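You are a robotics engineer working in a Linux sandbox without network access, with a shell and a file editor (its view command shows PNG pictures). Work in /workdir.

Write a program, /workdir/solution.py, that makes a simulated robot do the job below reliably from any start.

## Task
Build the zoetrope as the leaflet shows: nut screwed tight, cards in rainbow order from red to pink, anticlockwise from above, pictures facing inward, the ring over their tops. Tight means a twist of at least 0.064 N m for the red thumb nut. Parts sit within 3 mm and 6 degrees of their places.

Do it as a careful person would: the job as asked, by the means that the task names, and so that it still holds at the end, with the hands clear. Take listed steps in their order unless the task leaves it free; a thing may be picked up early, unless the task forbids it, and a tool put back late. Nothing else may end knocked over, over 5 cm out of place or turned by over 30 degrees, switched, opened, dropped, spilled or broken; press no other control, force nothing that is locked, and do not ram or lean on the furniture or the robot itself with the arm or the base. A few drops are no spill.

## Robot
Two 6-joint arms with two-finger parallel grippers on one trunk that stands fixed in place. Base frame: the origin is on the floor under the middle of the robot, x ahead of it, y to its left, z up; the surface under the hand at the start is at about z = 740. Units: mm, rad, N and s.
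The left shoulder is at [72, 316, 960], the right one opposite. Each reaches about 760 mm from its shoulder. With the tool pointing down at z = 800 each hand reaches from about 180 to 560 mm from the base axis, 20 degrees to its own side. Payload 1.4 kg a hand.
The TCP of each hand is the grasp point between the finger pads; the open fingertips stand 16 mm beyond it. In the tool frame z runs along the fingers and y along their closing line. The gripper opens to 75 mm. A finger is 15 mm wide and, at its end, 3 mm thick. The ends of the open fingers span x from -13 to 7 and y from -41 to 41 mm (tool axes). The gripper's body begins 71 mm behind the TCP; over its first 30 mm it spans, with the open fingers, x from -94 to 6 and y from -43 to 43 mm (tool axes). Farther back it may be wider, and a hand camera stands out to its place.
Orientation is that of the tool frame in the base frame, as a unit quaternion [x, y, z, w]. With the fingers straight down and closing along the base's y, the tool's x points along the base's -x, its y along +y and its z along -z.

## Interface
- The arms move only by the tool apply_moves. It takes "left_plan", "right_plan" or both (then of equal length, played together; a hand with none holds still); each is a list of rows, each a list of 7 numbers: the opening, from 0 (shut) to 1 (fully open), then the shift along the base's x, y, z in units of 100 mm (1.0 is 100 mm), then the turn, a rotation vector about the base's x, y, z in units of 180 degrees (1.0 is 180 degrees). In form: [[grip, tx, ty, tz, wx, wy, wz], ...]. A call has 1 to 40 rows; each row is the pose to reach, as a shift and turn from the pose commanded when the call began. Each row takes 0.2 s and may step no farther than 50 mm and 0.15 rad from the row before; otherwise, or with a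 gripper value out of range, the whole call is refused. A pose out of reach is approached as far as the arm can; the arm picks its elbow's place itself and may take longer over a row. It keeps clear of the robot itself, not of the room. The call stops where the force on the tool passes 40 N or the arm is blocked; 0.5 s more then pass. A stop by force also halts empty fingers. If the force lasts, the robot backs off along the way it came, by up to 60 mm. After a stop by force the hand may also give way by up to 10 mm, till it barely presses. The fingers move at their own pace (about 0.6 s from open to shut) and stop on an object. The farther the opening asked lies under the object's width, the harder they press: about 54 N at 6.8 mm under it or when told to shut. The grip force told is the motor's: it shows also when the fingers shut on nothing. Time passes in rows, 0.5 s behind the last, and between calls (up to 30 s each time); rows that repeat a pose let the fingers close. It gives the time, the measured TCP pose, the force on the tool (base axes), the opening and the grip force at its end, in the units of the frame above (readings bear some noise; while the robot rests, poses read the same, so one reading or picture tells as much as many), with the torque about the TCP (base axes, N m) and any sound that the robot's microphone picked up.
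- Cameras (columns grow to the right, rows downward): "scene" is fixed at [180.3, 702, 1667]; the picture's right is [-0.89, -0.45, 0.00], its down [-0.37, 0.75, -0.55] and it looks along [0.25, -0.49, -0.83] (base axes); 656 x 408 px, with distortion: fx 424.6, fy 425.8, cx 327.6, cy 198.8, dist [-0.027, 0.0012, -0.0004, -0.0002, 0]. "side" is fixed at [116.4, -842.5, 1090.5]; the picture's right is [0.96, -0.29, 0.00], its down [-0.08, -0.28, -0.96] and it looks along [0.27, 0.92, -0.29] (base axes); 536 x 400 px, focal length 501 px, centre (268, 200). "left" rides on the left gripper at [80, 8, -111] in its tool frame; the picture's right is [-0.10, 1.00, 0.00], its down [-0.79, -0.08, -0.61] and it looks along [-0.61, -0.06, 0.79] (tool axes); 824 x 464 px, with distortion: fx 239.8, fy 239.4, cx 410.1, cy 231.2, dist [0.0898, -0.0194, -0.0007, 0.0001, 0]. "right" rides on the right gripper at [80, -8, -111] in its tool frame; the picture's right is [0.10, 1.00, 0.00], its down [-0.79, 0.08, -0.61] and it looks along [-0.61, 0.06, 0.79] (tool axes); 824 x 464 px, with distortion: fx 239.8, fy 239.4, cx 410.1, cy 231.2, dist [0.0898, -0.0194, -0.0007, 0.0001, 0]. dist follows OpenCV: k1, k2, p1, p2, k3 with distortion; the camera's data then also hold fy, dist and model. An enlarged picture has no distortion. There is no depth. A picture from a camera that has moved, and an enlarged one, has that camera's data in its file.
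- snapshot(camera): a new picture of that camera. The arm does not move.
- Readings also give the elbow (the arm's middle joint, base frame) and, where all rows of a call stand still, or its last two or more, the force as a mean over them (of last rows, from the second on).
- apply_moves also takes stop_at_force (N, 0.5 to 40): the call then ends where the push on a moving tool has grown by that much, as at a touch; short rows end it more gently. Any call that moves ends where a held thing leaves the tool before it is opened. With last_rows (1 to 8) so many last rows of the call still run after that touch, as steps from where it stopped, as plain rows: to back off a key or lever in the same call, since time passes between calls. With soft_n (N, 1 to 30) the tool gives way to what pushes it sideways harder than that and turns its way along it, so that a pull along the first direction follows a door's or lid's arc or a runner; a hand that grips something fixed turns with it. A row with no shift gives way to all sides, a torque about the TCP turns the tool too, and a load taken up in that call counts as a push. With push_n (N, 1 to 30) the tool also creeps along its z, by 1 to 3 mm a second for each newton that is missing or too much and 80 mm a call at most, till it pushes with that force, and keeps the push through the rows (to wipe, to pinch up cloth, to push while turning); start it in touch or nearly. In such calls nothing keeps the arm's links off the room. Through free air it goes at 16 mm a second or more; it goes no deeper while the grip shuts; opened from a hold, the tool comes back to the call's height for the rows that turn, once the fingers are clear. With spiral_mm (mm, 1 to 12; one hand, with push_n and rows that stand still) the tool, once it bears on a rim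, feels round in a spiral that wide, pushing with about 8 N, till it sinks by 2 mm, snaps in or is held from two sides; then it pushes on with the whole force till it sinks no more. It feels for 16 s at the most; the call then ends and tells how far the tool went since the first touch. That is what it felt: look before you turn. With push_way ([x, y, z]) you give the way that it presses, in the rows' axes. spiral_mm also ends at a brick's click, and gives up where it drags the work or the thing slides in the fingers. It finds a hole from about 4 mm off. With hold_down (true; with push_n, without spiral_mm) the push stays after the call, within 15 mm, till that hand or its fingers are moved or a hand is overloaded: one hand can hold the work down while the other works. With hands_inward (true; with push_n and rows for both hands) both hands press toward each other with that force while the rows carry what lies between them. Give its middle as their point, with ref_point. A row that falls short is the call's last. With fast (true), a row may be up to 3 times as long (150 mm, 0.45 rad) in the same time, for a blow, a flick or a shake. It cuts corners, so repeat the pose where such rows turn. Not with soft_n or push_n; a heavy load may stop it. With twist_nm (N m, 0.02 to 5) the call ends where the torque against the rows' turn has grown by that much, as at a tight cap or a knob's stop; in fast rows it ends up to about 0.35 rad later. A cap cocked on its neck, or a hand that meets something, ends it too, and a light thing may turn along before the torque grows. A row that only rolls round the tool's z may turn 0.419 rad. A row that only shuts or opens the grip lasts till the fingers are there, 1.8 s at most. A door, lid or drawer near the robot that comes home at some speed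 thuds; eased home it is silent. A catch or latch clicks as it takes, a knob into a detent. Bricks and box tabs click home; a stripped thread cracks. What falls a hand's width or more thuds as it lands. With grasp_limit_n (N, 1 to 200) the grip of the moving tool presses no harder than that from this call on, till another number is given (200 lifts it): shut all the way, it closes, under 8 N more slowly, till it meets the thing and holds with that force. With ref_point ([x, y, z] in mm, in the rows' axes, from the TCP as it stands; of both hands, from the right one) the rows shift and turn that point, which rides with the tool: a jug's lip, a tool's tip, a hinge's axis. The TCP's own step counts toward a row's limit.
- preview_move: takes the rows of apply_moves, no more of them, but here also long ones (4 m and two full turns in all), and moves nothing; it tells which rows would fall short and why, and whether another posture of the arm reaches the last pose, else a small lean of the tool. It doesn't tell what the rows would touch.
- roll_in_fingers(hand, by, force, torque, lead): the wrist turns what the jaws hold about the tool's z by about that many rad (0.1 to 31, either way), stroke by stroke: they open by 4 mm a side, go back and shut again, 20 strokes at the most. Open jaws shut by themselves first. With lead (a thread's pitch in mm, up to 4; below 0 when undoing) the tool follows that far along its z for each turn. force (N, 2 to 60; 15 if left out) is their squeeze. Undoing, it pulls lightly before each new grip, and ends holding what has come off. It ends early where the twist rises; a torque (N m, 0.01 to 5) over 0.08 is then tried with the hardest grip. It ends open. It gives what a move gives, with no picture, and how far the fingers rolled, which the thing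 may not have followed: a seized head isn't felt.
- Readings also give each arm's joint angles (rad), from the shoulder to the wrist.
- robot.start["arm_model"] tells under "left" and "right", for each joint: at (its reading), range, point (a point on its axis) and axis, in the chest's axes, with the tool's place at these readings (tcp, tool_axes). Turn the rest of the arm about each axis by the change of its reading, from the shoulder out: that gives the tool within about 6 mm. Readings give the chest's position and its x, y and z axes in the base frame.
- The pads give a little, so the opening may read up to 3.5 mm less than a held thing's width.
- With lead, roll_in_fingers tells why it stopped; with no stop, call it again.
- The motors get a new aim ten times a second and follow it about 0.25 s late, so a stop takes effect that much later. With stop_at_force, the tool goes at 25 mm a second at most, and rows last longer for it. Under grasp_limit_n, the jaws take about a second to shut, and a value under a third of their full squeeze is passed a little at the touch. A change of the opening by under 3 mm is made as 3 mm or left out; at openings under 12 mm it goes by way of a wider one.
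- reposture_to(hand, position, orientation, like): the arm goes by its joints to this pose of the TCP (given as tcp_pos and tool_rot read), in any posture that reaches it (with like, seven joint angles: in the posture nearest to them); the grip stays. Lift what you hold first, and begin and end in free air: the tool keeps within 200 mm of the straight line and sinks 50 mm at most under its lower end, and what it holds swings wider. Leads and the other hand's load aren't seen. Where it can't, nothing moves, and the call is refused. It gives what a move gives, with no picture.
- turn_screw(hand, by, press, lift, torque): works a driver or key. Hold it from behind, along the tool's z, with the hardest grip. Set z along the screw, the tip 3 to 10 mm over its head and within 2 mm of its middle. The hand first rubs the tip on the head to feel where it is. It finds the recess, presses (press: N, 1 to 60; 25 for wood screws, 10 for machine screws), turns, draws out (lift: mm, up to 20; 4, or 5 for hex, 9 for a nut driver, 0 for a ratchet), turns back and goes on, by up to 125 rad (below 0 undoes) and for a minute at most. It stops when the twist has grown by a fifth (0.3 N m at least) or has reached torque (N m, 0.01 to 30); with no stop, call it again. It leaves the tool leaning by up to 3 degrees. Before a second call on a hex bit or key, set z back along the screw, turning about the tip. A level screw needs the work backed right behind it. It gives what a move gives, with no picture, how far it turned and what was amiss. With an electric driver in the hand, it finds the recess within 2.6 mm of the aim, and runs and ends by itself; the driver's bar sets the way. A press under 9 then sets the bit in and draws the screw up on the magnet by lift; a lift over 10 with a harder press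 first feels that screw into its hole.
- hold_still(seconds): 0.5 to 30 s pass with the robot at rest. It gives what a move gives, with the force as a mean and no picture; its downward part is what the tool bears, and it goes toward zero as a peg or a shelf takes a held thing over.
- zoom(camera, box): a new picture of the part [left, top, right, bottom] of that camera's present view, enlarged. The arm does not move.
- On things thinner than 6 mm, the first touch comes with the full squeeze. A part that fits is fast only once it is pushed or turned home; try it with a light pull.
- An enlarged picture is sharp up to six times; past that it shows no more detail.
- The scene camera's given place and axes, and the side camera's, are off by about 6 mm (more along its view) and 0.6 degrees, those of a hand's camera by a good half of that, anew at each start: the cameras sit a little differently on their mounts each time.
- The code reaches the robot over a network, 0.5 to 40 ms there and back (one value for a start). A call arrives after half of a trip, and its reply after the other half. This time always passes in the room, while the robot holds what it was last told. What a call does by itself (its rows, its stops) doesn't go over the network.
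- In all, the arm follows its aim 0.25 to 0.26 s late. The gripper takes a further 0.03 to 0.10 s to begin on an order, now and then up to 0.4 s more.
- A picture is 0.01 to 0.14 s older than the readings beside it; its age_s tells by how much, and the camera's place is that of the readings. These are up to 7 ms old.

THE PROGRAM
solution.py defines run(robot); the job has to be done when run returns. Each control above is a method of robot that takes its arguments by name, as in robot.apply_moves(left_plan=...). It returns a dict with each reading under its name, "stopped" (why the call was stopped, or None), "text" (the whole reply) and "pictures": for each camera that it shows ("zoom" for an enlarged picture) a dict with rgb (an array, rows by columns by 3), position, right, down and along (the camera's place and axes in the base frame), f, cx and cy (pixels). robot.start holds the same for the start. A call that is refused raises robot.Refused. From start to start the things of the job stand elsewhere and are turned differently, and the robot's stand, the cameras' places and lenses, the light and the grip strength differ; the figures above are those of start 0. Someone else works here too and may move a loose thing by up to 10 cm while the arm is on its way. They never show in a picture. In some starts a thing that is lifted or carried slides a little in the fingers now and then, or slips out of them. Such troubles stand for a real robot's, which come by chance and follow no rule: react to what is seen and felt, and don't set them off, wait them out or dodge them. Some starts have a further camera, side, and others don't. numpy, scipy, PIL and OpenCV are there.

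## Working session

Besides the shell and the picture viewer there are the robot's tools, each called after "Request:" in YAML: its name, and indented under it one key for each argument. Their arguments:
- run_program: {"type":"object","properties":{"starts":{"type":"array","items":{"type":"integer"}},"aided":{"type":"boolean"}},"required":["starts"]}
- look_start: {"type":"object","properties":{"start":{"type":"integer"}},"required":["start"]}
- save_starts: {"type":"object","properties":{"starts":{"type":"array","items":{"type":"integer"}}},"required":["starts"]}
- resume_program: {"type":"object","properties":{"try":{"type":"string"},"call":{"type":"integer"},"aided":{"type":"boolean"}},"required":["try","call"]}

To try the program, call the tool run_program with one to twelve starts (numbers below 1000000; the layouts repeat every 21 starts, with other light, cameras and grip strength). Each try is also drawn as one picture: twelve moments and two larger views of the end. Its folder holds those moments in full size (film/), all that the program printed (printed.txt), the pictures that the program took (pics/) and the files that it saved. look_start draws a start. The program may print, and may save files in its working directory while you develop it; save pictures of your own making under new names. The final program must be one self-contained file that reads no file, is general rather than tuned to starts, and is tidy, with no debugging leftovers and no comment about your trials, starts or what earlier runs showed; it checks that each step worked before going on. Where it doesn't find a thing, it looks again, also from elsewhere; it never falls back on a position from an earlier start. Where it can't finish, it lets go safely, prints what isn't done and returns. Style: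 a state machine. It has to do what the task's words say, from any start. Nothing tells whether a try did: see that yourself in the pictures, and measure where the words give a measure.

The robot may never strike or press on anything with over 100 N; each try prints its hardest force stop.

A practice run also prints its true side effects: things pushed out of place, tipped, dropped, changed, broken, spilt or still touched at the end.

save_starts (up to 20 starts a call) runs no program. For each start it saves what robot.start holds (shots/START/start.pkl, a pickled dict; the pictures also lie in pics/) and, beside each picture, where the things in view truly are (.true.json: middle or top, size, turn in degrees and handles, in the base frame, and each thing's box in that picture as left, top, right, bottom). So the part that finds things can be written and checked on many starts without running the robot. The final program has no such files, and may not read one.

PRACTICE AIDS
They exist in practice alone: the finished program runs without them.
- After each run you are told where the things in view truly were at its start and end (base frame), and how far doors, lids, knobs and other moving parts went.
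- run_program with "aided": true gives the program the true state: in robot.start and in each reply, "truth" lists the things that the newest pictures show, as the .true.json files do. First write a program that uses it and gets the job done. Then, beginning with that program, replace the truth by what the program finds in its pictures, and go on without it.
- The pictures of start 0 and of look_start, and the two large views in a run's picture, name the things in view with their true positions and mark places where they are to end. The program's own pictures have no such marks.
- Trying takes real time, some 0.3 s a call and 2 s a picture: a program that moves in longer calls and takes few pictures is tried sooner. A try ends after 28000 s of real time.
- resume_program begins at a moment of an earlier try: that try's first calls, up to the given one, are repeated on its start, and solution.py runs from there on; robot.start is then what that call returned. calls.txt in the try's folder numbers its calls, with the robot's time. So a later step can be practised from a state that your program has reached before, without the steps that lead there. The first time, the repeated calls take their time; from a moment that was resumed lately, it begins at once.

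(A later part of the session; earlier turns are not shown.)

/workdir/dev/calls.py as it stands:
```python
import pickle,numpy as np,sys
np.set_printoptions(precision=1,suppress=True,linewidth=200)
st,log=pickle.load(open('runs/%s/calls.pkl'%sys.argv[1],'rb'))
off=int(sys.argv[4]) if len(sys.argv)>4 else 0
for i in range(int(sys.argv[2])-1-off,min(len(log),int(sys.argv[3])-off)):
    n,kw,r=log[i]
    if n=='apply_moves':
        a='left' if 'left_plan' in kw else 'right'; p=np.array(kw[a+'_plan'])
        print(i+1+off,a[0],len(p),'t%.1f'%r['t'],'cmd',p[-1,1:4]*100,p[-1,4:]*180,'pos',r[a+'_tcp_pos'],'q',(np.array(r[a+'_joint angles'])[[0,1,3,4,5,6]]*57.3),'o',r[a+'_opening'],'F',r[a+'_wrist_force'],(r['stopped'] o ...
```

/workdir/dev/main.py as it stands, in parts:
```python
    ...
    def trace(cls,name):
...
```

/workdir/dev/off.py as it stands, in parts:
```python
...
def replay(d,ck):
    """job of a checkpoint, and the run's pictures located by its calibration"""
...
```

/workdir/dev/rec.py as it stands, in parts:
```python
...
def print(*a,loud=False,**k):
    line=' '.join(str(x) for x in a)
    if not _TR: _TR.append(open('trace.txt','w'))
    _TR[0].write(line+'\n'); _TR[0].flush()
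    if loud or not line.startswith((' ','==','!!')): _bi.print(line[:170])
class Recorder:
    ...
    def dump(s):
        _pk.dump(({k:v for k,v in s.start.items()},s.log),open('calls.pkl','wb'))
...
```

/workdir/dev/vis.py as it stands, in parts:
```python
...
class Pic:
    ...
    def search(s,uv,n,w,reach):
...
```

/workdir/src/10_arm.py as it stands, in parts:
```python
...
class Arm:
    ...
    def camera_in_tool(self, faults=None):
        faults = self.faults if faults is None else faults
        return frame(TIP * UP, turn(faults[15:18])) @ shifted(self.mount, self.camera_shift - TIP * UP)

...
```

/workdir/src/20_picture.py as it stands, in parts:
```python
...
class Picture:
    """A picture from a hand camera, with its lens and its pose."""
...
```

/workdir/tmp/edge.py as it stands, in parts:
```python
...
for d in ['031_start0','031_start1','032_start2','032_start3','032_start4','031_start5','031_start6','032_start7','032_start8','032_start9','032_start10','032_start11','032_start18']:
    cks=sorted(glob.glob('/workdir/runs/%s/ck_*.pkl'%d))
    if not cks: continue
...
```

```bash
cd /workdir && sed -n 300,601p src/60_job.py; cat dev/main.py dev/rec.py dev/build.py dev/off.py
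```

```text
    def nut_height(self, arm):
        """Height of the nut on the spindle over the table."""
        nut, stand = self.part("nut"), self.part("stand")
        self.look_at_stack(arm)
        fit = Fit(self.hands.close_up(arm, nut), nut.pose, nut_outlines, (0.3, 0.3, 6, 0.002, 0.002, 1e-4), 5, 0.006)
        if fit.share < 0.35:
            raise Trouble("the nut is not seen on the spindle")
        height = carry(inverse(stand.pose), fit.pose[:3, 3])[2]
        nut.join(stand, frame(height * UP))
        return height

    def start_nut(self):
        """Presses the nut on the spindle's tip and turns it until the thread takes."""
        hands, nut = self.hands, self.part("nut")
        self.set_aside(nut)
        arm = self.fetch(nut)
        yaw = arm.bearing(self.axis(0)) - heading(-inverse(arm.hold)[:3, 0])
        hands.travel(arm, upright(*self.axis(SPINDLE_TIP + 13), yaw + 60 * DEG) @ inverse(arm.hold))
        for offset in SEARCH:
            self.hover(arm, yaw + 60 * DEG, SPINDLE_TIP + 3, offset)
            arm.way_out = raised(arm.aimed, 6)
            arm.move_by((self.axis(SPINDLE_TIP - 7) - (arm.pose @ arm.hold)[:3, 3])[2] * UP, 2.5)
            lead = (arm.aimed @ arm.hold)[:3, 3]
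            arm.swivel(upright(*lead, yaw), arm.hold, 60 * DEG, -STROKE, 0.11)
            hands.look_at_load(arm)
            self.look_at_stack(arm)
            seen = carry(inverse(self.part("stand").pose), (arm.pose @ arm.hold)[:3, 3])
            if seen[2] < SPINDLE_TIP - 2.8 and math.hypot(*seen[:2]) < 2:
                arm.load, self.screwing_arm = None, arm
                nut.join(self.part("stand"), frame(seen[2] * UP))
                return "tighten_nut"
            arm.move_by(12 * UP, 4.0)
        raise Trouble("the nut does not take the thread")

    def stroke(self, arm, angle):
        """Takes a new grip on the nut and turns it clockwise. Tells how much of the angle the twist cut off."""
        nut = self.part("nut")
        axis = upright(*nut.place, arm.bearing(nut.place))
        hold = inverse(pinch(nut.kind.floor * UP, 0, 0))
        arm.way_out = backed(arm.pose, nut)
        arm.set_grip(nut.kind.width + 10)
        now = wrap(heading(-arm.aimed[:3, 0]) - arm.bearing(nut.place))
        arm.swivel(axis, hold, now, STROKE, 0.4, fast=True)
        arm.set_grip(0, grasp_limit_n=15)
        self.hands.check_width(arm, nut)
        twist = {"twist_nm": 0.15} if angle > STROKE else {}
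        stopped = arm.swivel(raised(axis, -3.5), hold, STROKE, STROKE - angle, 0.12, **twist)
        rest = wrap(heading(-arm.pose[:3, 0]) - arm.bearing(nut.place)) - (STROKE - angle)
        arm.way_out = backed(arm.pose, nut)
        arm.set_grip(nut.kind.width + 10)
        return rest if stopped else 0.0

    def tighten_nut(self):
        """Screws the nut down until, twice running, it resists or turns the whole stand, and then a little farther.

        Either sign takes twice the twist that the task asks for.
        """
        arm, turntable, signs = self.screwing_arm, self.part("turntable"), 0
        if self.troubles:
            nut = self.part("nut")
            grasp = pinch(nut.place + nut.kind.floor * UP, arm.bearing(nut.place), 0)
            self.hands.travel(arm, backed(grasp, nut), span(nut))
            self.nut_height(arm)
            arm.move(pinch(nut.place + nut.kind.floor * UP, arm.bearing(nut.place), 0))
        for _ in range(24):
            yaw = heading(turntable.pose[:3, 0])
            rest = self.stroke(arm, 2 * STROKE)
            seated = self.nut_height(arm) < NUT_SEAT + 1.5
            followed = abs(wrap(yaw - heading(turntable.pose[:3, 0]), 45 * DEG)) > 4 * DEG
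            signs = signs + 1 if seated and (followed or rest > (STROKE if signs else 0)) else 0
            if signs == 2:
                self.stroke(arm, 30 * DEG)
                arm.move(arm.way_out)
                self.look_at_stack(arm)
                return "insert_card"
        raise Trouble("the nut does not come tight")

    # -- the cards

    def waiting_cards(self):
        cards = {card.colour: card for card in self.hands.named("card")}
        return [cards[colour] for colour in CARD_ORDER if cards[colour] not in self.stack]

    def mouth(self, card, spin=0.0):
        """The pose of the slot that a card belongs in, with the turntable turned on by an angle."""
        index = self.first_slot + list(RAINBOW).index(card.colour)
        return self.part("turntable").pose @ upright(0, 0, 0, spin) @ slot_pose(index)

    @staticmethod
    def card_tool(mouth, hold, along, across, height, dip):
        """The tool pose that has the card's corner on the camera's side at a place in a slot, and lowest by `dip`."""
        corner = math.copysign(CARD_SIZE[0] / 2, hold[0, 0])
        place = (corner - math.copysign(along, corner), across, height)
        return mouth @ frame(place, turn((0, math.copysign(dip, corner), 0))) @ frame((-corner, 0, 0)) @ inverse(hold)

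    def serves(self, arm, hold, mouth):
        """Whether the arm can bring a card, held in this way, into a slot."""
        poses = [self.card_tool(mouth, hold, 2.5, across, 16, 6 * DEG) for across in (-35, 0)]
        return self.hands.workable(arm, poses + [self.card_tool(mouth, hold, 0, 0, -SLOT_DEPTH, 0)], 14,
                                   self.hands.obstacles(self.stack))

    def card_holds(self, card, shift=(0, 0, 0), skip=()):
        """The ways in which a card can be held, with its rack shifted."""
        arm = self.holder(card)
        if arm:
            return [(arm, arm.hold)]
        arm, mates = self.hands.nearest_arms(card.place)[0], [t for t in card.group if t is not card]
        around = np.vstack([self.hands.obstacles([*card.group, *skip])] + [t.surface + shift for t in mates])
        return [(arm, hold) for hold in self.hands.holds(arm, card, shifted(level(card.pose), shift), CARD_TILTS, around)]

    def served_in_a_row(self, holds, spin):
        """How many of the waiting cards can go in one after the other with the turntable turned by an angle."""
        count = 0
        for card, ways in zip(self.waiting_cards(), holds):
            if not any(self.serves(arm, hold, self.mouth(card, spin)) for arm, hold in ways):
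                break
            count += 1
        return count

    def insert_card(self):
        hands, card = self.hands, self.waiting_cards()[0]
        holds = [self.card_holds(waiting) for waiting in self.waiting_cards()[:4]]
        if not holds[0]:
            return "draw_rack"
        if len(self.waiting_cards()) == len(RAINBOW):
            self.first_slot = 0
            self.first_slot = max(range(8), key=lambda index: self.served_in_a_row(holds, index * math.pi / 4))
        way = next((way for way in holds[0] if self.serves(*way, self.mouth(card))), None)
        if way is None and not self.holder(card):
            return "spin_turntable"
        arm, hold = way or holds[0][0]
        if not arm.load:
            hands.pick(arm, card, hold)
        hands.travel(arm, self.card_tool(self.mouth(card), arm.hold, 2.5, -35, 16, 6 * DEG))
        self.look_at_stack(arm)
        hands.look_at_load(arm)
        arm.way_out = self.card_tool(self.mouth(card), arm.hold, 2.5, 0, 14, 6 * DEG)
        arm.steer(arm.way_out)
        for offset in (0, 0, 0.7, -0.7, 1.4, -1.4):
            if self.enter_slot(arm, card, offset):
                break
            arm.move(arm.way_out, 5.0)
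        else:
            raise Trouble(f"the {card.label} does not go into its slot")
        arm.move(self.card_tool(self.mouth(card), arm.hold, 0, 0, -SLOT_DEPTH - 5, 0), 3.0)
        if arm.held_up > 9:
            raise Trouble(f"the {card.label} does not go down in its slot")
        arm.move_by(4 * UP)
        hands.release(arm)
        turntable = self.part("turntable")
        card.join(turntable, inverse(turntable.pose) @ self.mouth(card) @ frame(-SLOT_DEPTH * UP))
        self.check_card(arm, card)
        return "insert_card" if self.waiting_cards() else "return_racks"

    def enter_slot(self, arm, card, offset):
        """Dips a corner of the held card into its slot, then stands the card up. Tells whether it is in."""
        def corner():
            near = math.copysign(CARD_SIZE[0] / 2, arm.hold[0, 0])
            return carry(inverse(self.mouth(card)) @ arm.pose @ arm.hold, (near, 0, 0))

        for _ in range(4):
            arm.steer(self.card_tool(self.mouth(card), arm.hold, 2.5, offset, 3.5, 6 * DEG))
            self.hands.look_at_load(arm)
            self.look_at_stack(arm)
            if abs(corner()[1] - offset) < 0.4 and abs(CARD_SIZE[0] / 2 - abs(corner()[0]) - 2.5) < 1.5:
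                break
        arm.move_by(-(corner()[2] + 5.5) * UP, 2.0)
        arm.move(self.card_tool(self.mouth(card), arm.hold, -1.5, 0, -5.5, 6 * DEG), 1.5)
        arm.move(self.card_tool(self.mouth(card), arm.hold, -1, 0, -9, 0), 2.0)
        self.look_at_stack(arm)
        return corner()[2] < -4.5 and abs(corner()[1]) < 2

    def check_card(self, arm, card):
        """Sees that a card stands at the bottom of its slot."""
        self.look_at_stack(arm)
        place = card.pose
        there = self.hands.look_at_card(arm, card, (0.5, 0.5, 4, 0.03, 0.005, 0.01))
        height, card.pose = card.place[2] - place[2, 3], place
        if not there or height > 3:
            raise Trouble(f"the {card.label} does not stand in its slot")

    def spin_turntable(self):
        """Turns the turntable by a standing card so that the next slots come within reach."""
        hands, turntable = self.hands, self.part("turntable")
        holds = [self.card_holds(card) for card in self.waiting_cards()[:4]]
        spins = [(self.served_in_a_row(holds, spin), spin) for spin in np.arange(-180, 181, 15) * DEG]
        counts = [count for count, _ in spins]
        ranks = [(min(counts[max(0, i - 1):i + 2]) + count, -abs(spin), spin) for i, (count, spin) in enumerate(spins) if count]
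        beside = hands.obstacles(self.stack)
        for share, (_, _, spin) in itertools.product((1, 0.5), sorted(ranks, reverse=True)):
            for card in [thing for thing in self.stack if thing.colour]:
                for arm, hold in self.card_holds(card):
                    axis_hold = hold @ inverse(card.pose) @ turntable.pose
                    arc = [turntable.pose @ upright(0, 0, 0, angle) @ inverse(axis_hold)
                           for angle in np.linspace(0, share * spin, 8)]
                    if hands.workable(arm, arc + [backed(arc[-1], card)], 14, beside):
                        return self.spin_by(arm, card, hold, share * spin)
        raise Trouble("no card can turn the turntable")

    def spin_by(self, arm, card, hold, spin):
        turntable, seat = self.part("turntable"), inverse(self.part("turntable").pose) @ card.pose
        self.hands.travel(arm, backed(card.pose @ inverse(hold), card), span(card))
        self.look_at_stack(arm)
        self.hands.close_on(arm, card, hold, 20)
        card.pose = turntable.pose @ seat
        axis = level(turntable.pose)
        arm.way_out = None
        arm.swivel(axis, inverse(arm.aimed) @ axis, 0, spin, 0.07)
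        turntable.move_to(turntable.pose @ upright(0, 0, 0, spin))
        arm.way_out = backed(arm.pose, card)
        arm.set_grip(span(card) - 4)
        arm.move(arm.way_out)
        self.check_card(arm, card)
        return "insert_card"

    def draw_rack(self):
        """Drags the next card's rack nearer until all its cards can be taken, after the other rack if that is in the way."""
        hands, card = self.hands, self.waiting_cards()[0]
        rack = next(thing for thing in card.group if thing.name == "rack")
        other = next(thing for thing in hands.named("rack") if thing is not rack)
        homeward = hands.nearest_arms(rack.place)[0].bearing(rack.place) + math.pi
        shifts = [turn((0, 0, homeward + aside * DEG)) @ (length, 0, 0)
                  for length, aside in itertools.product(range(20, 240, 15), (0, 25, -25, 60, -60))]
        for shift in shifts:
            spare = shift * (1 - 12 / np.linalg.norm(shift))
            if not all(self.card_holds(mate, spare, other.group) for mate in rack.group if mate.colour):
                continue
            if hands.drag_way(rack, rack.resting, shift, hands.obstacles(rack.group)):
                hands.drag(rack, shift)
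                return "insert_card"
            for length in range(25, 130, 20):
                aside = shift * length / np.linalg.norm(shift)
                around = np.vstack([hands.obstacles(rack.group + other.group)]
                                   + [thing.surface + aside * (1 - 12 / length) for thing in other.group])
                if (other.place[0] + aside[0] > 340 and hands.drag_way(rack, rack.resting, shift, around)
                        and hands.drag_way(other, other.resting, aside, hands.obstacles(other.group))):
                    hands.drag(other, aside)
                    return "insert_card"
        raise Trouble(f"the {card.label} is out of reach")

    def return_racks(self):
        for rack, home in sorted(self.homes, key=lambda pair: -pair[1][0]):
            for _ in range(3):
                if apart(rack.place, home) > 25:
                    self.hands.drag(rack, (home - rack.place) * (1, 1, 0) * (1 - 8 / apart(rack.place, home)))
            if apart(rack.place, home) > 40:
                raise Trouble("a rack is not back in its place")
        return "fit_ring"

    # -- the ring

    def fit_ring(self):
        """Lowers the ring until the cards' tops are in its groove, centres it there and lets go."""
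        hands, ring = self.hands, self.part("ring")
        arm = self.fetch(ring)
        pose = hands.setting(arm, ring, arm.hold, self.axis(RING_SEAT), 29, hands.obstacles(self.stack))
        if pose is None:
            self.set_aside()
            raise Trouble("the ring does not reach the cards as it is held")
        hands.travel(arm, raised(pose, 29) @ inverse(arm.hold))
        for offset in SEARCH:
            self.hover(arm, heading(pose[:3, 0]), CARD_TOP + 5, offset)
            arm.way_out, free = raised(arm.aimed, 5), arm.held_up
            arm.move_by((RING_SEAT - CARD_TOP - 3) * UP, 3.0)
            if arm.held_up - free < 4:
                break
            arm.move(arm.way_out, 6.0)
        else:
            raise Trouble("the ring does not go over the cards")
        self.hover(arm, heading(pose[:3, 0]), RING_SEAT + 1.5)
        self.ring_miss(arm)
        arm.move_by(-2 * UP)
        self.ring_miss(arm)
        hands.release(arm)
        miss = self.ring_miss(arm)
        if math.hypot(*miss[:2]) > 1.8 or abs(miss[2]) > 4 or lean(ring.pose) > 2 * DEG:
            hands.pick(arm, ring, arm.hold)
            raise Trouble("the ring does not lie evenly on the cards")
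        ring.join(self.part("stand"), frame(RING_SEAT * UP))
        return "clear_hands"

    def ring_miss(self, arm):
        """How far the ring lies from its seat. The nut's height is taken from the ring's, which is better seen."""
        ring, nut = self.part("ring"), self.part("nut")
        self.look_at_stack(arm)
        picture = self.hands.close_up(arm, ring)
        fit = Fit(picture, ring.pose, ring_outlines, (4, 4, 4, 0.03, 0.03, 1e-4), 4)
        if fit.share < WELL_SEEN:
            raise Trouble("the ring is not seen on the cards")
        ring.pose, height = fit.pose, fit.pose[2, 3] - self.axis(RING_SEAT)[2]
        middle = Fit(picture.screened_by(self.hands.things, nut), raised(nut.pose, np.clip(height, -4, 4)), nut_outlines,
                     (4, 4, 1e-3, 1e-3, 1e-3, 1e-4), 4)
        return np.r_[ring.place[:2] - middle.pose[:2, 3], height]

    def clear_hands(self):
        for arm in self.hands.arms:
            self.hands.park(arm)
        return "done"


def run(robot):
    Job(robot).run()

# ---- development driver
import time as _time, sys as _sys
STOP_AT=None
def _instrument(robot):
    fi=Fit.__init__
    def fit(s,picture,guess,outlines,spread,reach,*a,**k):
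        fi(s,picture,guess,outlines,spread,reach,*a,**k)
        who=_sys._getframe(1).f_code.co_name
        if who=='fit': who=_sys._getframe(2).f_code.co_name
        if who in('fit_slots',): return print('   [%d] fit slots share %.2f at'%(robot.n,s.share),s.pose[:3,3],'yaw %.1f'%(heading(s.pose[:3,0])/DEG))
        print('   [%d] fit %s %s step'%(robot.n,who,getattr(outlines,'__qualname__','').split('_')[0]),s.step[:3],s.step[3:]/DEG,'share %.2f'%s.share,'at',s.pose[:3,3])
    Fit.__init__=fit
    def trace(cls,name):
        f=getattr(cls,name); n_=name
        def g(s,*a,**k):
            d=lambda x: x.label if isinstance(x,Thing) else x.name if isinstance(x,Arm) else ('tilt%.0f'%(math.acos(min(1,-x[2,2]))/DEG) if x[2,2]<0 else 'pose') if isinstance(x,np.ndarray) and x.shape==(4,4) else str(np.round(x,2)) if not isinstance(x,np.ndarray) or x.size<4 else ''
            print(' [%d t=%.0f] %s('%(robot.n,robot.t,name)+', '.join(d(x) for x in a)+')')
            r=f(s,*a,**k)
            if n_ == 'ring_miss': print('  [%d] ring_miss ->'%robot.n,r,'lag',difference(a[0].aimed,a[0].pose)[:3])
            if isinstance(r,(bool,np.bool_,float)):
                arm=[x for x in a if isinstance(x,Arm)]
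                print('  [%d] %s ->'%(robot.n,name),round(float(r),2),'lag',difference(arm[0].aimed,arm[0].pose)[:3] if arm else '')
            return r
        setattr(cls,name,g)
    for n in('pick','put','drag','find_again'): trace(Hands,n)
    for n in('hover','let_down','is_seated','nut_height','stroke','enter_slot','spin_by','bring','ring_miss'): trace(Job,n)
def run(robot):
    robot=Recorder(robot,CHECKPOINT[0] if CHECKPOINT else 0)
    _instrument(robot)
    job=thaw(CHECKPOINT[1],robot) if CHECKPOINT else Job(robot)
    step=Job.step
    def wrapped(s):
        t=_time.process_time()
        try: step(s)
        except Trouble:
            print('!! TROUBLE at call',robot.n); raise
        checkpoint(robot,s,'next: %s (cpu %.0f)'%(s.state,_time.process_time()-t))
        if s.state=='place_stand':
            for x in s.hands.things: print('   ',x.label,x.place)
        if s.state==STOP_AT: s.state='done'
    Job.step=wrapped
    try: job.run()
    except Exception:
        import traceback
        tb=traceback.format_exc(); print(' '+tb); _bi.print('CRASH', ' | '.join(l.strip() for l in tb.split('\n')[-5:] if l.strip(' ~^'))[:300])
    finally: robot.dump()


# ---- development recorder
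import pickle as _pk, base64 as _b64, zlib as _zl, io as _io
np.set_printoptions(precision=2, suppress=True, linewidth=170)
import builtins as _bi
_TR=[]
def print(*a,loud=False,**k):
    line=' '.join(str(x) for x in a)
    if not _TR: _TR.append(open('trace.txt','w'))
    _TR[0].write(line+'\n'); _TR[0].flush()
    if loud or not line.startswith((' ','==','!!')): _bi.print(line[:170])
class Recorder:
    def __init__(s,robot,n=0):
        s._r=robot; s.start=robot.start; s.Refused=robot.Refused; s.log=[]; s.n=n; s.truth=[]; s.t=0; s.note(robot.start)
    def note(s,r):
        if r.get('truth'): s.truth=r['truth']
    def __getattr__(s,name):
        if name.startswith('__'): raise AttributeError(name)
        f=getattr(s._r,name)
        def call(**kw):
            r=f(**kw); s.n+=1; s.note(r)
            if r.get('stopped'):
                print('   [call %d] STOPPED'%s.n,r['stopped'])
                pass
            extra=[l for l in r.get('text','').split('\n') if name not in('zoom','snapshot') and not l.startswith(('left_','right_','t:','chest','stopped in row','stops so far','left joints allow','right joints allow'))]
            if extra: print('   [call %d %s]'%(s.n,name),' / '.join(extra)[:400])
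            s.log.append((name,kw,{k:(v if k!='pictures' else {c:{a:b for a,b in p.items() if a!='rgb'} for c,p in v.items()}) for k,v in r.items()}))
            if 't' in r: s.t=r['t']
            return r
        return call
    def dump(s):
        _pk.dump(({k:v for k,v in s.start.items()},s.log),open('calls.pkl','wb'))
def _classes():
    return {k:v for k,v in globals().items() if isinstance(v,type)}
def freeze(obj):
    """plain-data copy of the program's objects"""
    memo={}; C={v:k for k,v in _classes().items()}
    def go(o):
        if isinstance(o,Recorder): return ('#robot',)
        if isinstance(o,Kind): return ('#kind',[k for k,v in KINDS.items() if v is o][0])
        if type(o) in C:
            if id(o) in memo: return ('#ref',id(o))
            memo[id(o)]=1
            return ('#obj',id(o),C[type(o)],{k:go(v) for k,v in o.__dict__.items() if k not in('image','reply','blind','screens') and not callable(v)})
        if isinstance(o,(list,tuple,set)): return ('#seq',type(o).__name__,[go(v) for v in o])
        if isinstance(o,dict): return ('#dict',[(go(k),go(v)) for k,v in o.items()])
        return ('#val',o)
    return _pk.dumps(go(obj))
def thaw(blob,robot):
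    memo={}; C=_classes()
    def go(t):
        if t[0]=='#robot': return robot
        if t[0]=='#kind': return KINDS[t[1]]
        if t[0]=='#ref': return memo[t[1]]
        if t[0]=='#obj':
            o=memo[t[1]]=C[t[2]].__new__(C[t[2]])
            for k,v in t[3].items(): setattr(o,k,go(v))
            return o
        if t[0]=='#seq': return {'list':list,'tuple':tuple,'set':set}[t[1]](go(v) for v in t[2])
        if t[0]=='#dict': return {go(k):go(v) for k,v in t[1]}
        return t[1]
    return go(_pk.loads(blob))
def checkpoint(robot,obj,label):
    open('ck_%04d.pkl'%robot.n,'wb').write(freeze(obj)); print('== checkpoint %d t=%.0f %s'%(robot.n,robot.t,label))
CHECKPOINT=None
STRICT=False
"""build.py script.py [checkpoint file] -> solution.py"""
import sys,glob,base64,zlib,os,re
os.chdir('/workdir')
s='\n\n'.join(open(f).read() for f in sorted(glob.glob('src/*.py')))+open('dev/rec.py').read()
if len(sys.argv)>2 and sys.argv[2]!='-':
    n=int(re.findall(r'ck_(\d+)',sys.argv[2])[0])
    s+='CHECKPOINT=(%d,_zl.decompress(_b64.b64decode(%r)))\n'%(n,base64.b64encode(zlib.compress(open(sys.argv[2],'rb').read())))
s+=(open('dev/common.py').read() if '/e' in sys.argv[1] else '')+open(sys.argv[1]).read()
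if len(sys.argv)>3: s+='STOP_AT=%r\n'%sys.argv[3]
compile(s,'solution.py','exec'); open('solution.py','w').write(s); print(len(s.split('\n')),'lines')
"""offline harness: loads src and a recorded run"""
import sys,glob,pickle,os,json,time,numpy as np,cv2
sys.path.insert(0,'/workdir/dev')
from kin import layout
for _f in sorted(glob.glob('/workdir/src/*.py')):
    exec(compile(open(_f).read(),_f,'exec'),globals())
np.set_printoptions(precision=2,suppress=True,linewidth=170)
class Fake:
    def __init__(s,st): s.start=st
exec(open('/workdir/dev/rec.py').read()); del print
def load(d,ck=None):
    st,log=pickle.load(open(d+'/calls.pkl','rb'))
    r=Fake(st)
    if ck:
        global STATE
        STATE=thaw(open(ck,'rb').read(),r); B=getattr(STATE,'hands',STATE); arms={a.name:a for a in B.arms}; n0=int(ck.split('_')[-1][:-4])
    else: arms={n:Arm(r,n) for n in('left','right')}; n0=0
    pics={}; files=[f for f in sorted(glob.glob(d+'/pics/*.png'),key=lambda f:int(os.path.basename(f).split('_')[0])) if not os.path.basename(f).startswith('000_')]
    files=files[len(files)-sum(l[0] in('zoom','snapshot') for l in log):]
    for i,(name,kw,rep) in enumerate(log):
        if 'left_tcp_pos' in rep:
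            for a in arms.values():
                if name not in('zoom','snapshot') : a.read(rep)
        if name in('zoom','snapshot'): f=files.pop(0)
        if name in('zoom','snapshot') and kw['camera'] in arms:
            key='zoom' if name=='zoom' else kw['camera']
            data=dict(rep['pictures'][key]); data['rgb']=cv2.imread(f)[...,::-1]
            p=arms[kw['camera']].placed(data); p.n=i+1+n0; p.zoom=name=='zoom'; pics[p.n]=p
    return arms,pics,log
def truth(s):
    out={}
    for t in layout(s%21): out.setdefault(t['name'],[]).append(t)
    return out
def overlay(p,items,scale=2,crop=None,gain=1.3,margin=0.015,reach=3,camera=None):
    """items: list of (pose, outlines)"""
    im=np.clip(p.image*gain,0,255).astype(np.uint8); im=cv2.resize(im,None,fx=scale,fy=scale,interpolation=cv2.INTER_CUBIC)
    allp=[]
    for pose,ol in items:
        ic=inverse(p.pose if camera is None else camera)@pose
        for o in ol(inverse(ic)[:3,3]):
            seen=carry(ic,o.points); px=p.pixels(seen)[p.shows(seen,margin)]; allp.append(px)
            for u in px: cv2.circle(im,tuple(((u+.5)*scale*16-8).round().astype(int)),20,(0,255,0),-1,cv2.LINE_AA,4)
        if reach:
            sg=Sighting.of_edges(p,ic,ol,reach,margin)
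            for u in sg.targets: cv2.circle(im,tuple(((u+.5)*scale*16-8).round().astype(int)),14,(255,0,255),-1,cv2.LINE_AA,4)
    if crop:
        px=np.vstack(allp)
        if len(px):
            lo=np.maximum(0,(px.min(0)-crop)*scale).astype(int); hi=((px.max(0)+crop)*scale).astype(int); im=im[lo[1]:hi[1],lo[0]:hi[0]]
    return im
def tile(ims,cols,path='/workdir/tmp/m.png',size=None):
    if size: ims=[cv2.resize(i,None,fx=min(size[0]/i.shape[1],size[1]/i.shape[0]),fy=min(size[0]/i.shape[1],size[1]/i.shape[0]),interpolation=cv2.INTER_AREA) for i in ims]
    h=max(i.shape[0] for i in ims); w=max(i.shape[1] for i in ims)
    ims=[np.pad(i,((0,h-i.shape[0]),(0,w-i.shape[1]),(0,0))) for i in ims]
    while len(ims)%cols: ims.append(ims[0]*0)
    cv2.imwrite(path,np.vstack([np.hstack(ims[i:i+cols]) for i in range(0,len(ims),cols)])[...,::-1])
def replay(d,ck):
    """job of a checkpoint, and the run's pictures located by its calibration"""
    d='/workdir/runs/'+d
    st,log=pickle.load(open(d+'/calls.pkl','rb'))
    job=thaw(open(d+'/ck_%04d.pkl'%ck,'rb').read(),Fake(st))
    arms,pics,log=load(d); A={a.name:a for a in job.hands.arms}
    for p in pics.values(): p.arm=A[p.arm.name]; p.locate()
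    return job,pics,log
```

```bash
cd /workdir && python3 dev/build.py dev/main.py && ls runs | tail -30 && cat tmp/v.py dev/tr.sh && dev/tr.sh 032_start8 400 440 | cut -c1-190 | head -70
```

```text
2224 lines
025_start0
026_start0
027_start0
028_start0
029_start0
029_start1
029_start5
029_start6
030_start0
030_start1
030_start5
030_start6
031_start0
031_start1
031_start5
031_start6
032_start10
032_start11
032_start17
032_start18
032_start2
032_start3
032_start4
032_start7
032_start8
032_start9
033_start4
034_start4
035_start4
036_start4
import sys; sys.path.insert(0,'/workdir/dev')
from off import *
d=sys.argv[1]; arms,pics,log=load('runs/'+d)
ns=[int(x) for x in sys.argv[2].split(',')]
ims=[]
for n in ns:
    im=np.clip(pics[n].image*1.3,0,255).astype(np.uint8).copy(); cv2.putText(im,str(n),(5,25),0,0.9,(255,255,0),2); ims.append(im)
tile(ims,int(sys.argv[3]),size=(int(sys.argv[4]),int(sys.argv[4])))
#!/bin/bash
# tr.sh RUN FROM_CALL TO_CALL : compact trace
awk -v a=$2 -v b=${3:-99999} '{ if (match($0,/\[(call )?[0-9]+/)) {s=substr($0,RSTART,RLENGTH); gsub(/[^0-9]/,"",s); if ($0 !~ /^    [a-z]/) n=s+0} if (n>=a && n<=b) print }' runs/$1/trace.txt | grep -v "^    [a-z]" | sed 's/fit //; s/step //; s/share //; s/  */ /g; s/\[ /[/g; s/ \]/]/g' | awk '/look turntable/{hold=$0; next} /fit_slots/{hold=""} {if(hold!=""){print hold; hold=""} print}' | cut -c1-140
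 [400] look turntable [-0.29 -0.27 0.13] [0.03 0.02 -0.] 0.89 at [371.57 63.09 793.32]
 [400] slots 1.00 at [371.59 63.15 793.26] yaw -55.4
 [400] enter_slot -> 1.0 lag [-0.63 0.32 -0.49]
 [405] look turntable [-0.37 -0.61 0.83] [-0.03 -0.01 0.] 0.88 at [370.88 63.11 794.09]
 [405] slots 0.97 at [370.92 63. 793.87] yaw -55.2
 [406] look_at_card card [-0.19 -0.12 -1.45] [-0.11 -0.06 -0.27] 1.00 at [383. 129.12 795.58]
== checkpoint 406 t=542 next: insert_card (cpu 2)
 [406 t=542] pick(left, yellow card, tilt0)
 [408] look_at_card card [1.07 0.94 -0.61] [0.07 0.03 0.88] 1.00 at [373.37 382.56 744.39]
 [413] look_at_load card [0.47 -0.27 0.] [-0.14 -0.44 0.02] 0.88 at [372.46 382.66 767.41]
 [415] look turntable [1.25 0.25 -0.1] [0.05 -0.14 -0.] 0.86 at [371.84 62.12 793.77]
 [415] slots 1.00 at [371.93 61.78 793.38] yaw -55.4
 [416] look_at_load card [-3.74 0.24 0.] [-0.05 0.66 -0.05] 0.97 at [456.26 117.04 830.32]
 [417 t=558] enter_slot(left, yellow card, 0)
 [419] look_at_load card [0.53 -0.36 0.] [-0.31 -0.01 0.07] 0.83 at [428.1 98.2 816.92]
 [420] look turntable [-0.01 -0.41 0.3] [0.05 -0.07 -0.] 0.84 at [371.59 61.55 793.68]
 [420] slots 1.00 at [371.66 61.23 793.33] yaw -55.5
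 [422] look_at_load card [-0.09 0.34 -0.] [0.27 0.1 -0.18] 0.97 at [428.83 97.19 818.28]
 [423] look turntable [-0.21 0.15 0.16] [0.02 -0.05 -0.] 0.84 at [371.66 61.49 793.49]
 [423] slots 1.00 at [371.76 61.15 793.12] yaw -55.5
 [425] look_at_load card [-0.03 -0.53 0.] [-0.41 0.03 0.1] 0.76 at [427.96 96.96 816.53]
 [426] look turntable [-0.44 0.31 0.32] [0.01 -0.03 0.] 0.82 at [371.77 61.68 793.45]
 [426] slots 1.00 at [371.86 61.39 793.1] yaw -55.5
 [430] look turntable [-1.34 -0.55 -1.11] [-0.36 0.08 -0.] 0.76 at [370.64 62.19 792.]
 [430] slots 0.93 at [370.06 62.1 791.84] yaw -54.6
 [430] enter_slot -> 0.0 lag [-0.3 0.43 6.93]
 [431 t=568] enter_slot(left, yellow card, 0)
 [433] look_at_load card [-0.47 0.52 -0.] [0.36 0.09 -0.14] 0.96 at [426.04 98.23 817.49]
 [434] look turntable [0.51 2.2 1.48] [-0.03 -0.13 -0.] 0.85 at [372.15 62.96 793.32]
 [434] slots 1.00 at [372.25 62.68 792.98] yaw -54.3
 [436] look_at_load card [0.04 -0.48 0.] [-0.37 0.05 0.08] 0.78 at [427.45 98.61 815.87]
 [437] look turntable [-0.4 -0.48 1.16] [-0.49 -0.11 0.] 0.82 at [371.63 62.73 794.15]
 [437] slots 1.00 at [371.81 62.25 793.24] yaw -54.3
 [439] look_at_load card [0.07 0.04 0.] [0.01 -0.13 0.12] 0.83 at [427.74 99.31 815.78]
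 [440] look turntable [-0.63 0.98 1.] [-0.51 -0.09 -0.] 0.84 at [372.24 63.34 794.25]
 [440] slots 1.00 at [372.37 62.97 793.47] yaw -54.3
```

```bash
cd /workdir && python3 tmp/v.py 032_start8 413,416,419,422,425,430 2 800
```

```text
(no output)
```

View /workdir/tmp/m.png

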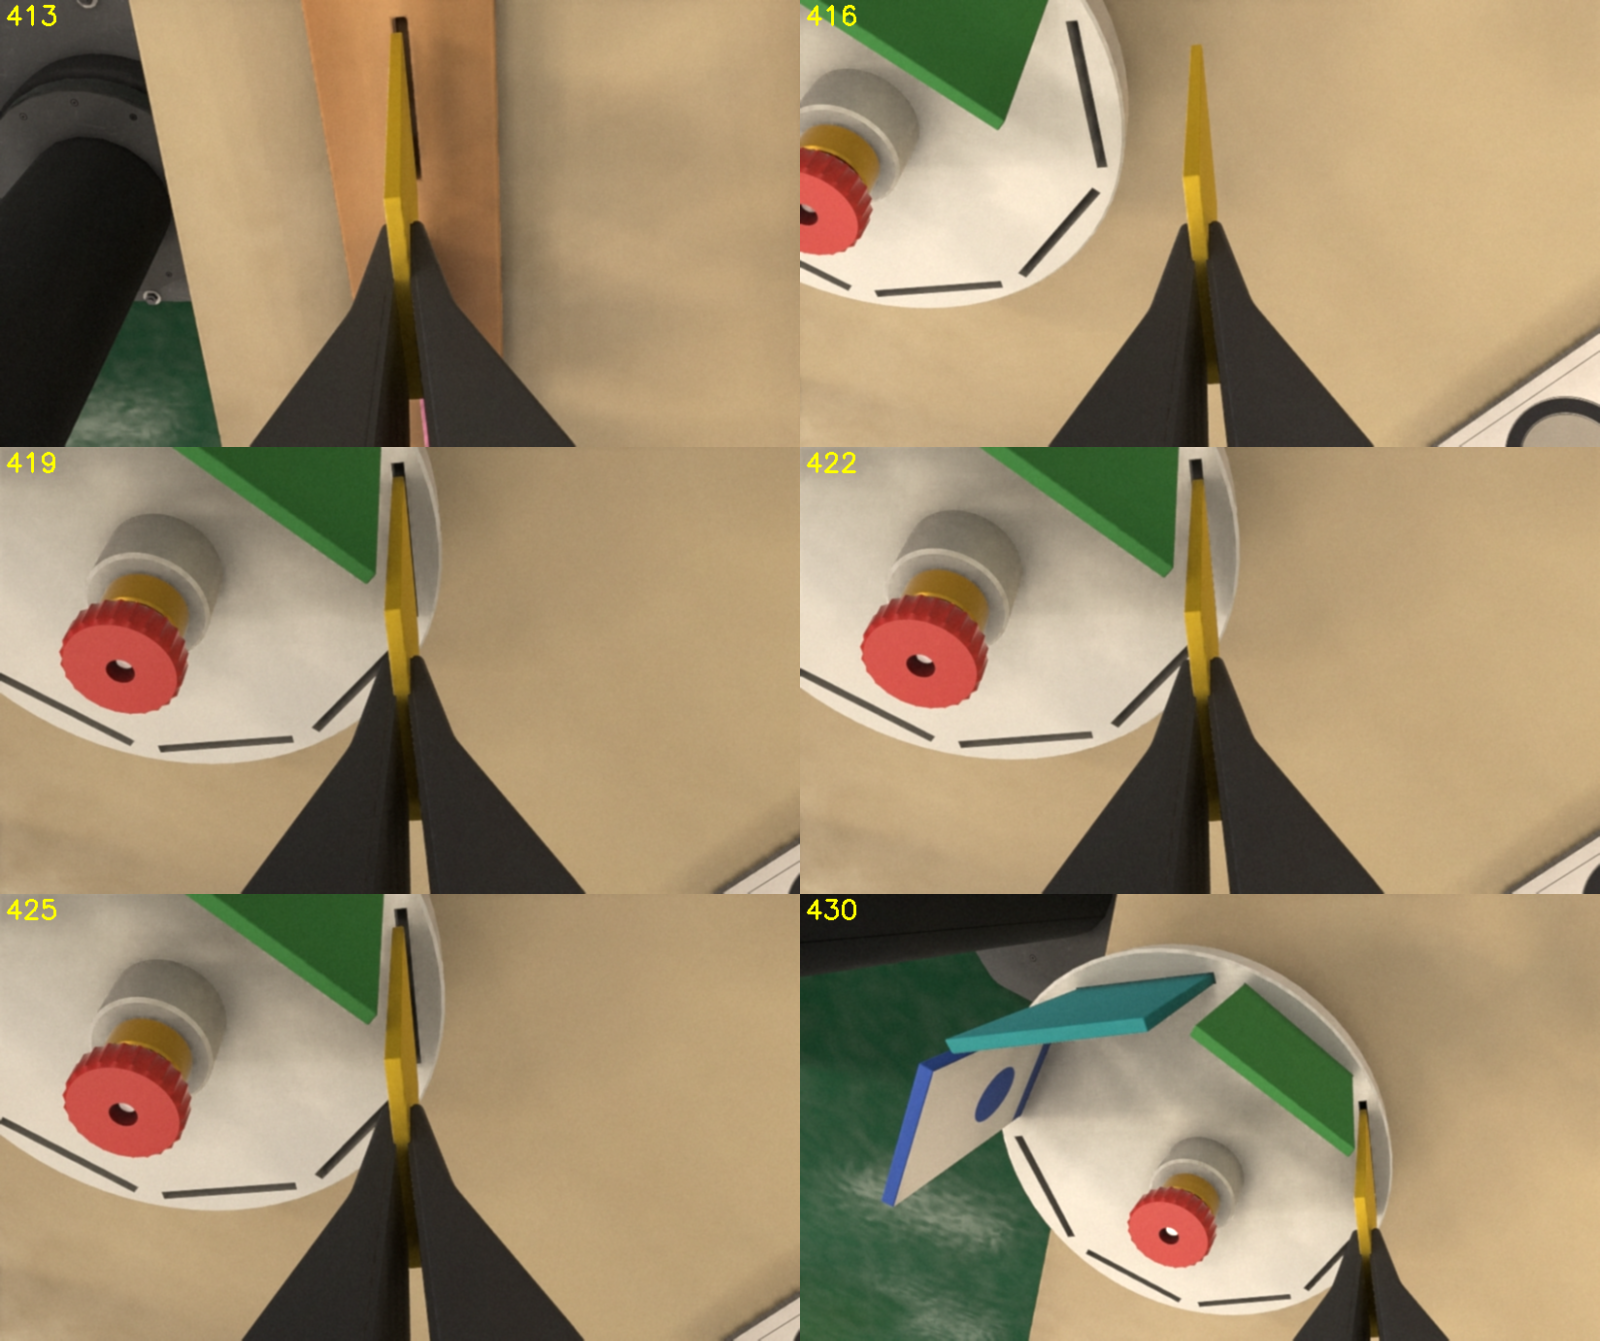

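```bash
cd /workdir
grep -n "TROUBLE\|does not\|not where" runs/032_start10/trace.txt | head -20; n=$(grep -m1 "TROUBLE" runs/032_start10/trace.txt | grep -o "[0-9]*$"); echo $n; grep -n "green" runs/032_start10/trace.txt | head
```

```text
350:!! TROUBLE at call 518
351:insert_card: the green card does not go down in its slot
362:!! TROUBLE at call 531
363:insert_card: the green card does not go down in its slot
374:!! TROUBLE at call 544
375:insert_card: the green card does not go down in its slot
395:!! TROUBLE at call 566
396:insert_card: the green card does not go down in its slot
413:!! TROUBLE at call 585
414:insert_card: the green card does not go down in its slot
434:!! TROUBLE at call 607
435:insert_card: the green card does not go down in its slot
518
19:    green card [572.75 460.94 745.  ]
334: [493 t=627] pick(left, green card, tilt24)
340: [507 t=650] enter_slot(left, green card, 0)
351:insert_card: the green card does not go down in its slot
355: [523 t=663] enter_slot(left, green card, 0)
363:insert_card: the green card does not go down in its slot
367: [536 t=676] enter_slot(left, green card, 0)
375:insert_card: the green card does not go down in its slot
379: [549 t=689] enter_slot(left, green card, 0)
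396:insert_card: the green card does not go down in its slot
```

```bash
cd /workdir && dev/tr.sh 032_start10 493 531 | cut -c1-170; python3 tmp/v.py 032_start10 502,506,509,516,522,529 2 700 2>&1 | tail -1
```

```text
 [493] look_at_card card [0.13 -0.09 -0.68] [0.73 0.06 0.1] 1.00 at [434.42 37.97 796.98]
== checkpoint 493 t=627 next: insert_card (cpu 1)
 [493 t=627] pick(left, green card, tilt24)
 [495] look_at_card card [4.89 1.85 -0.29] [3.69 0. 0.29] 1.00 at [551.54 461.17 744.59]
 [503] look_at_load card [0.18 -0.29 0.] [0.05 -0.05 0.03] 0.78 at [559.5 461.52 770.14]
 [505] look turntable [1.08 1.74 -0.83] [-0.18 -0. -0.] 1.00 at [367.95 57.13 793.71]
 [505] slots 1.00 at [367.97 57.17 793.54] yaw 118.4
 [506] look_at_load card [-0.91 0.18 -0.] [0.12 0.2 -0.] 0.97 at [340.18 -41.68 831.95]
 [507 t=650] enter_slot(left, green card, 0)
 [509] look_at_load card [0.01 0.02 -0.] [0.02 0.11 0.] 1.00 at [350.98 -8.42 818.25]
 [510] look turntable [0.83 -1.61 -0.18] [-0.1 0.01 0.] 1.00 at [369. 58.67 793.36]
 [510] slots 1.00 at [369.02 58.74 793.11] yaw 118.6
 [512] look_at_load card [-0.57 0.06 -0.] [0.03 0.17 -0.] 1.00 at [351.05 -5.74 815.99]
 [513] look turntable [0.07 -0.08 0.19] [-0.14 0.02 -0.] 1.00 at [369.06 58.84 793.3]
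 [513] slots 0.97 at [368.88 58.75 793.36] yaw 118.6
 [517] look turntable [-0.16 -0.12 0.75] [-0.34 -0.23 0.] 0.86 at [369.06 58.67 794.11]
 [517] slots 0.96 at [368.68 58.47 793.75] yaw 120.2
 [517] enter_slot -> 1.0 lag [0.89 -0.41 1.93]
!! TROUBLE at call 518
insert_card: the green card does not go down in its slot
 [521] look turntable [-0.83 0.7 -0.47] [-0.22 -0.03 -0.] 1.00 at [368.49 57.4 793.28]
 [521] slots 1.00 at [368.58 57.44 793.07] yaw 121.9
 [522] look_at_load card [-2.58 -0.16 -0.] [-0.21 0.53 -0.01] 0.97 at [341.13 -41.74 826.08]
 [523 t=663] enter_slot(left, green card, 0)
 [525] look_at_load card [-0.58 0.06 -0.] [0.04 0.32 0.] 0.97 at [354.99 -8.52 817.85]
 [526] look turntable [-0.27 0.01 0.52] [-0.13 0.01 -0.] 1.00 at [368.72 57.21 793.58]
 [526] slots 1.00 at [368.75 57.29 793.31] yaw 121.8
 [530] look turntable [0.91 -1.11 0.56] [-0.35 -0.33 0.] 1.00 at [369.21 58.65 793.87]
 [530] slots 0.97 at [369.4 58.77 793.06] yaw 124.5
 [530] enter_slot -> 1.0 lag [1.24 -0.34 1.86]
!! TROUBLE at call 531
insert_card: the green card does not go down in its slot
KeyError: 502
```

```bash
cd /workdir && python3 tmp/v.py 032_start10 503,506,509,512,517,522 2 760 2>&1 | tail -1; python3 dev/calls.py 032_start10 513 520 | cut -c1-220
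```

```text
514 l 6 t653.2 cmd [-0.1 -0.1 -7.8] [0. 0. 0.] pos [350.2, 1.1, 895.3] q [ 49.4  18.8 104.3  30.4 106.   28.4] o 2.0 F [1.9, -3.0, 0.4] 
515 l 2 t654.2 cmd [-0.6 -0.4 -1.2] [-0.4  0.1  0.9] pos [349.5, 0.6, 893.7] q [ 49.5  18.7 104.7  29.8 106.4  29.4] o 2.0 F [1.2, -2.0, 1.3] 
516 l 7 t656.1 cmd [ 8.  -2.1 -5.4] [ 1.7  5.7 -0.1] pos [358.5, -1.6, 890.9] q [ 47.5  23.9  96.8  37.  102.8  28.6] o 2.0 F [-2.9, 3.1, 2.7] 
518 l 6 t657.9 cmd [  0.   -2.1 -11.8] [ 1.  -0.2  1.5] pos [363.2, -6.7, 888.0] q [ 48.   25.   96.1  36.  104.5  29.8] o 2.0 F [-0.3, 1.2, 18.7] 
519 l 7 t659.9 cmd [-8.5  2.7 36.8] [-2.4 -5.4 -1.8] pos [349.3, -1.1, 912.0] q [ 49.6  18.  101.2  34.5 106.2  29.6] o 2.0 F [3.1, -2.7, -0.1] 
520 l 3 t661.4 cmd [ -6.3 -35.7   1.1] [ 0.7 -0.3  1.8] pos [342.4, -37.1, 913.1] q [ 54.2  23.7  92.8  39.  109.6  35.1] o 2.0 F [-3.3, 5.7, -1.2] 
```

View /workdir/tmp/m.png

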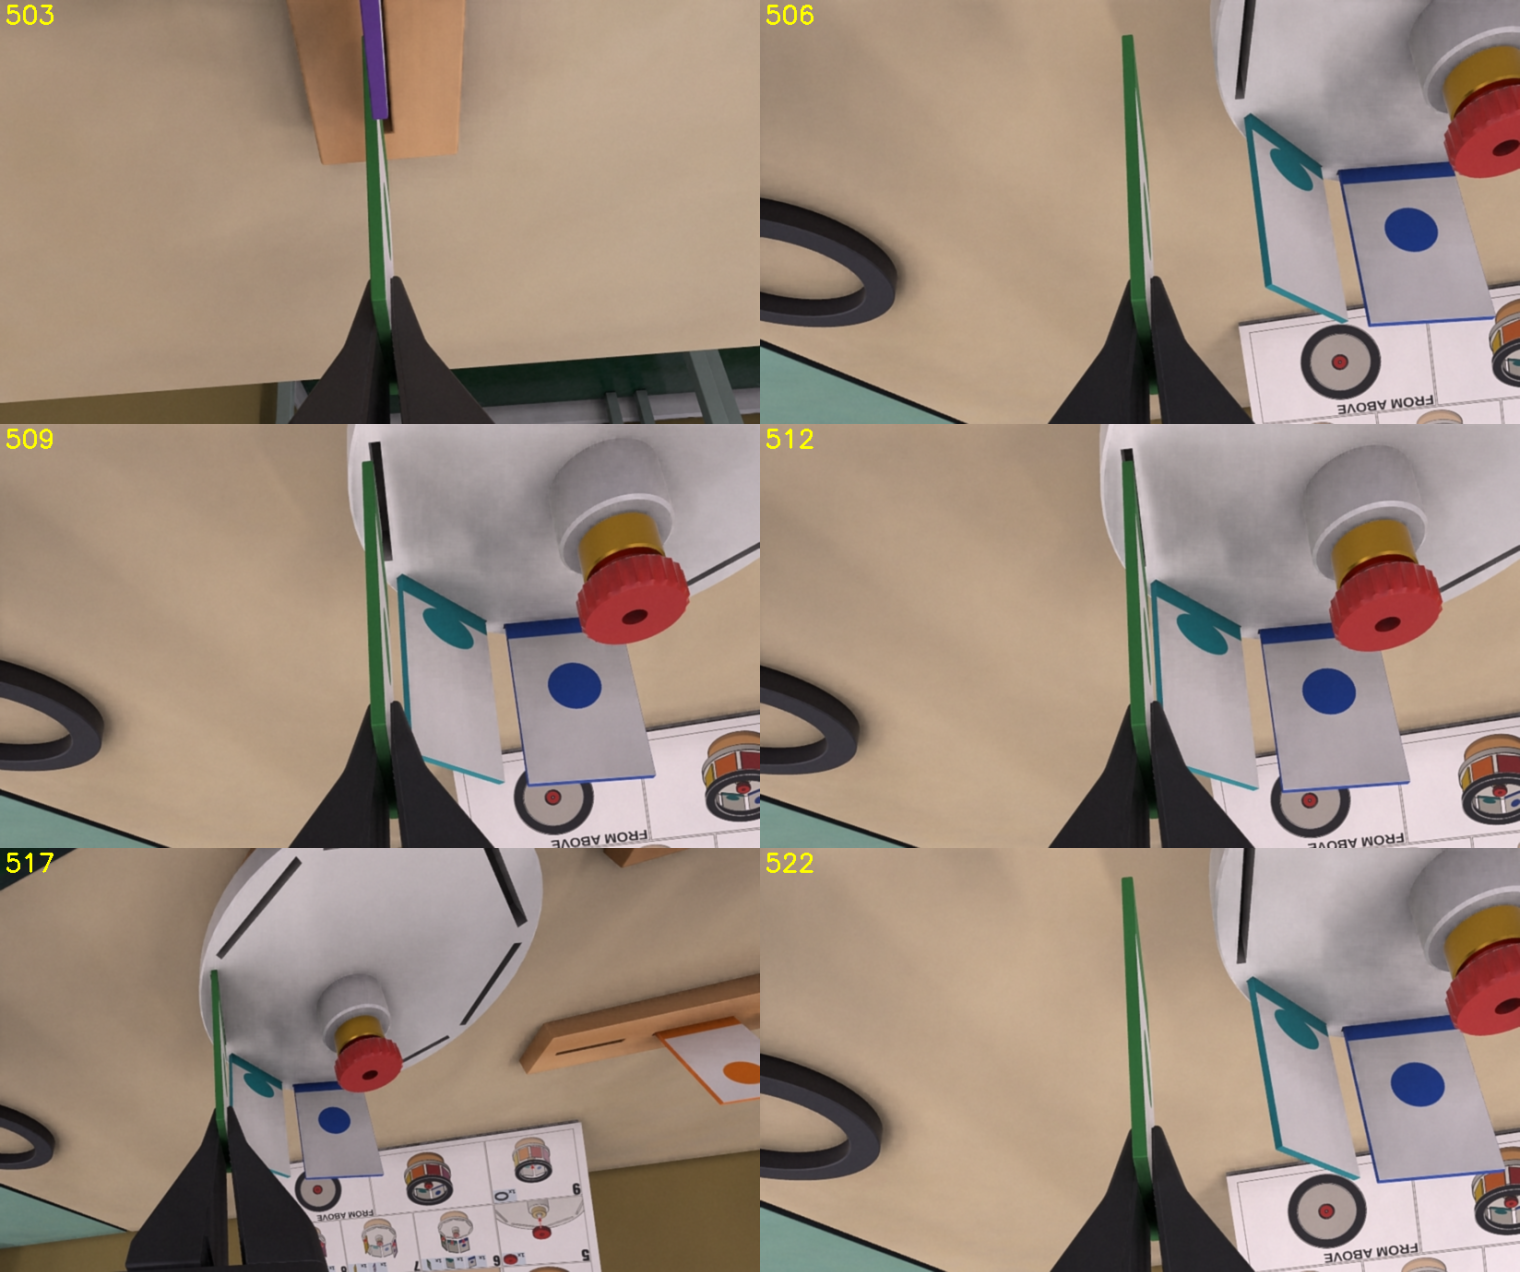

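```bash
cd /workdir && cat > tmp/h1.py <<'E'
import sys,re; sys.path.insert(0,'/workdir/dev')
from off import *
out=[]
for run in ['031_start1','031_start5','031_start6','032_start2','032_start7','032_start8','032_start10']:
    cks=sorted(int(f[-8:-4]) for f in glob.glob('runs/%s/ck_*.pkl'%run))
    job,pics,log=replay(run,cks[0])
    col=None
    for l in open('runs/%s/trace.txt'%run):
        m=re.search(r'pick\((\w+), (\w+) card, tilt(\d+)',l)
        if m: col,tilt,k=m[2],int(m[3]),0
        m=re.search(r'\[(\d+)\] fit look_at_load card',l)
        if m:
            p=pics[int(m[1])]; k+=1
            if k<=5 or (run[-1] in '80' and k<14):
                q=Picture.__new__(Picture); q.__dict__.update({a:b for a,b in p.__dict__.items() if a not in('arm','blind','screens')}); q.image=q.image.astype(np.float16)
                out.append(dict(run=run,n=p.n,col=col,tilt=tilt,k=k,pic=q.__dict__,cam=p.arm.camera_in_tool(),arm=p.arm.name))
    print(run,len(out))
pickle.dump(out,open('tmp/held.pkl','wb'))
E
python3 tmp/h1.py; ls -la tmp/held.pkl; df -h /workdir | tail -1; nproc; free -g | head -2
```

```text
031_start1 32
031_start5 61
031_start6 95
032_start2 126
032_start7 145
032_start8 170
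032_start10 193
-rw-r--r-- 1 agent agent 439114435 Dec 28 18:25 tmp/held.pkl
/dev/vda        252G  4.9G   77G   6% /
2
               total        used        free      shared  buff/cache   available
Mem:               3           0           3           0           0           3
```

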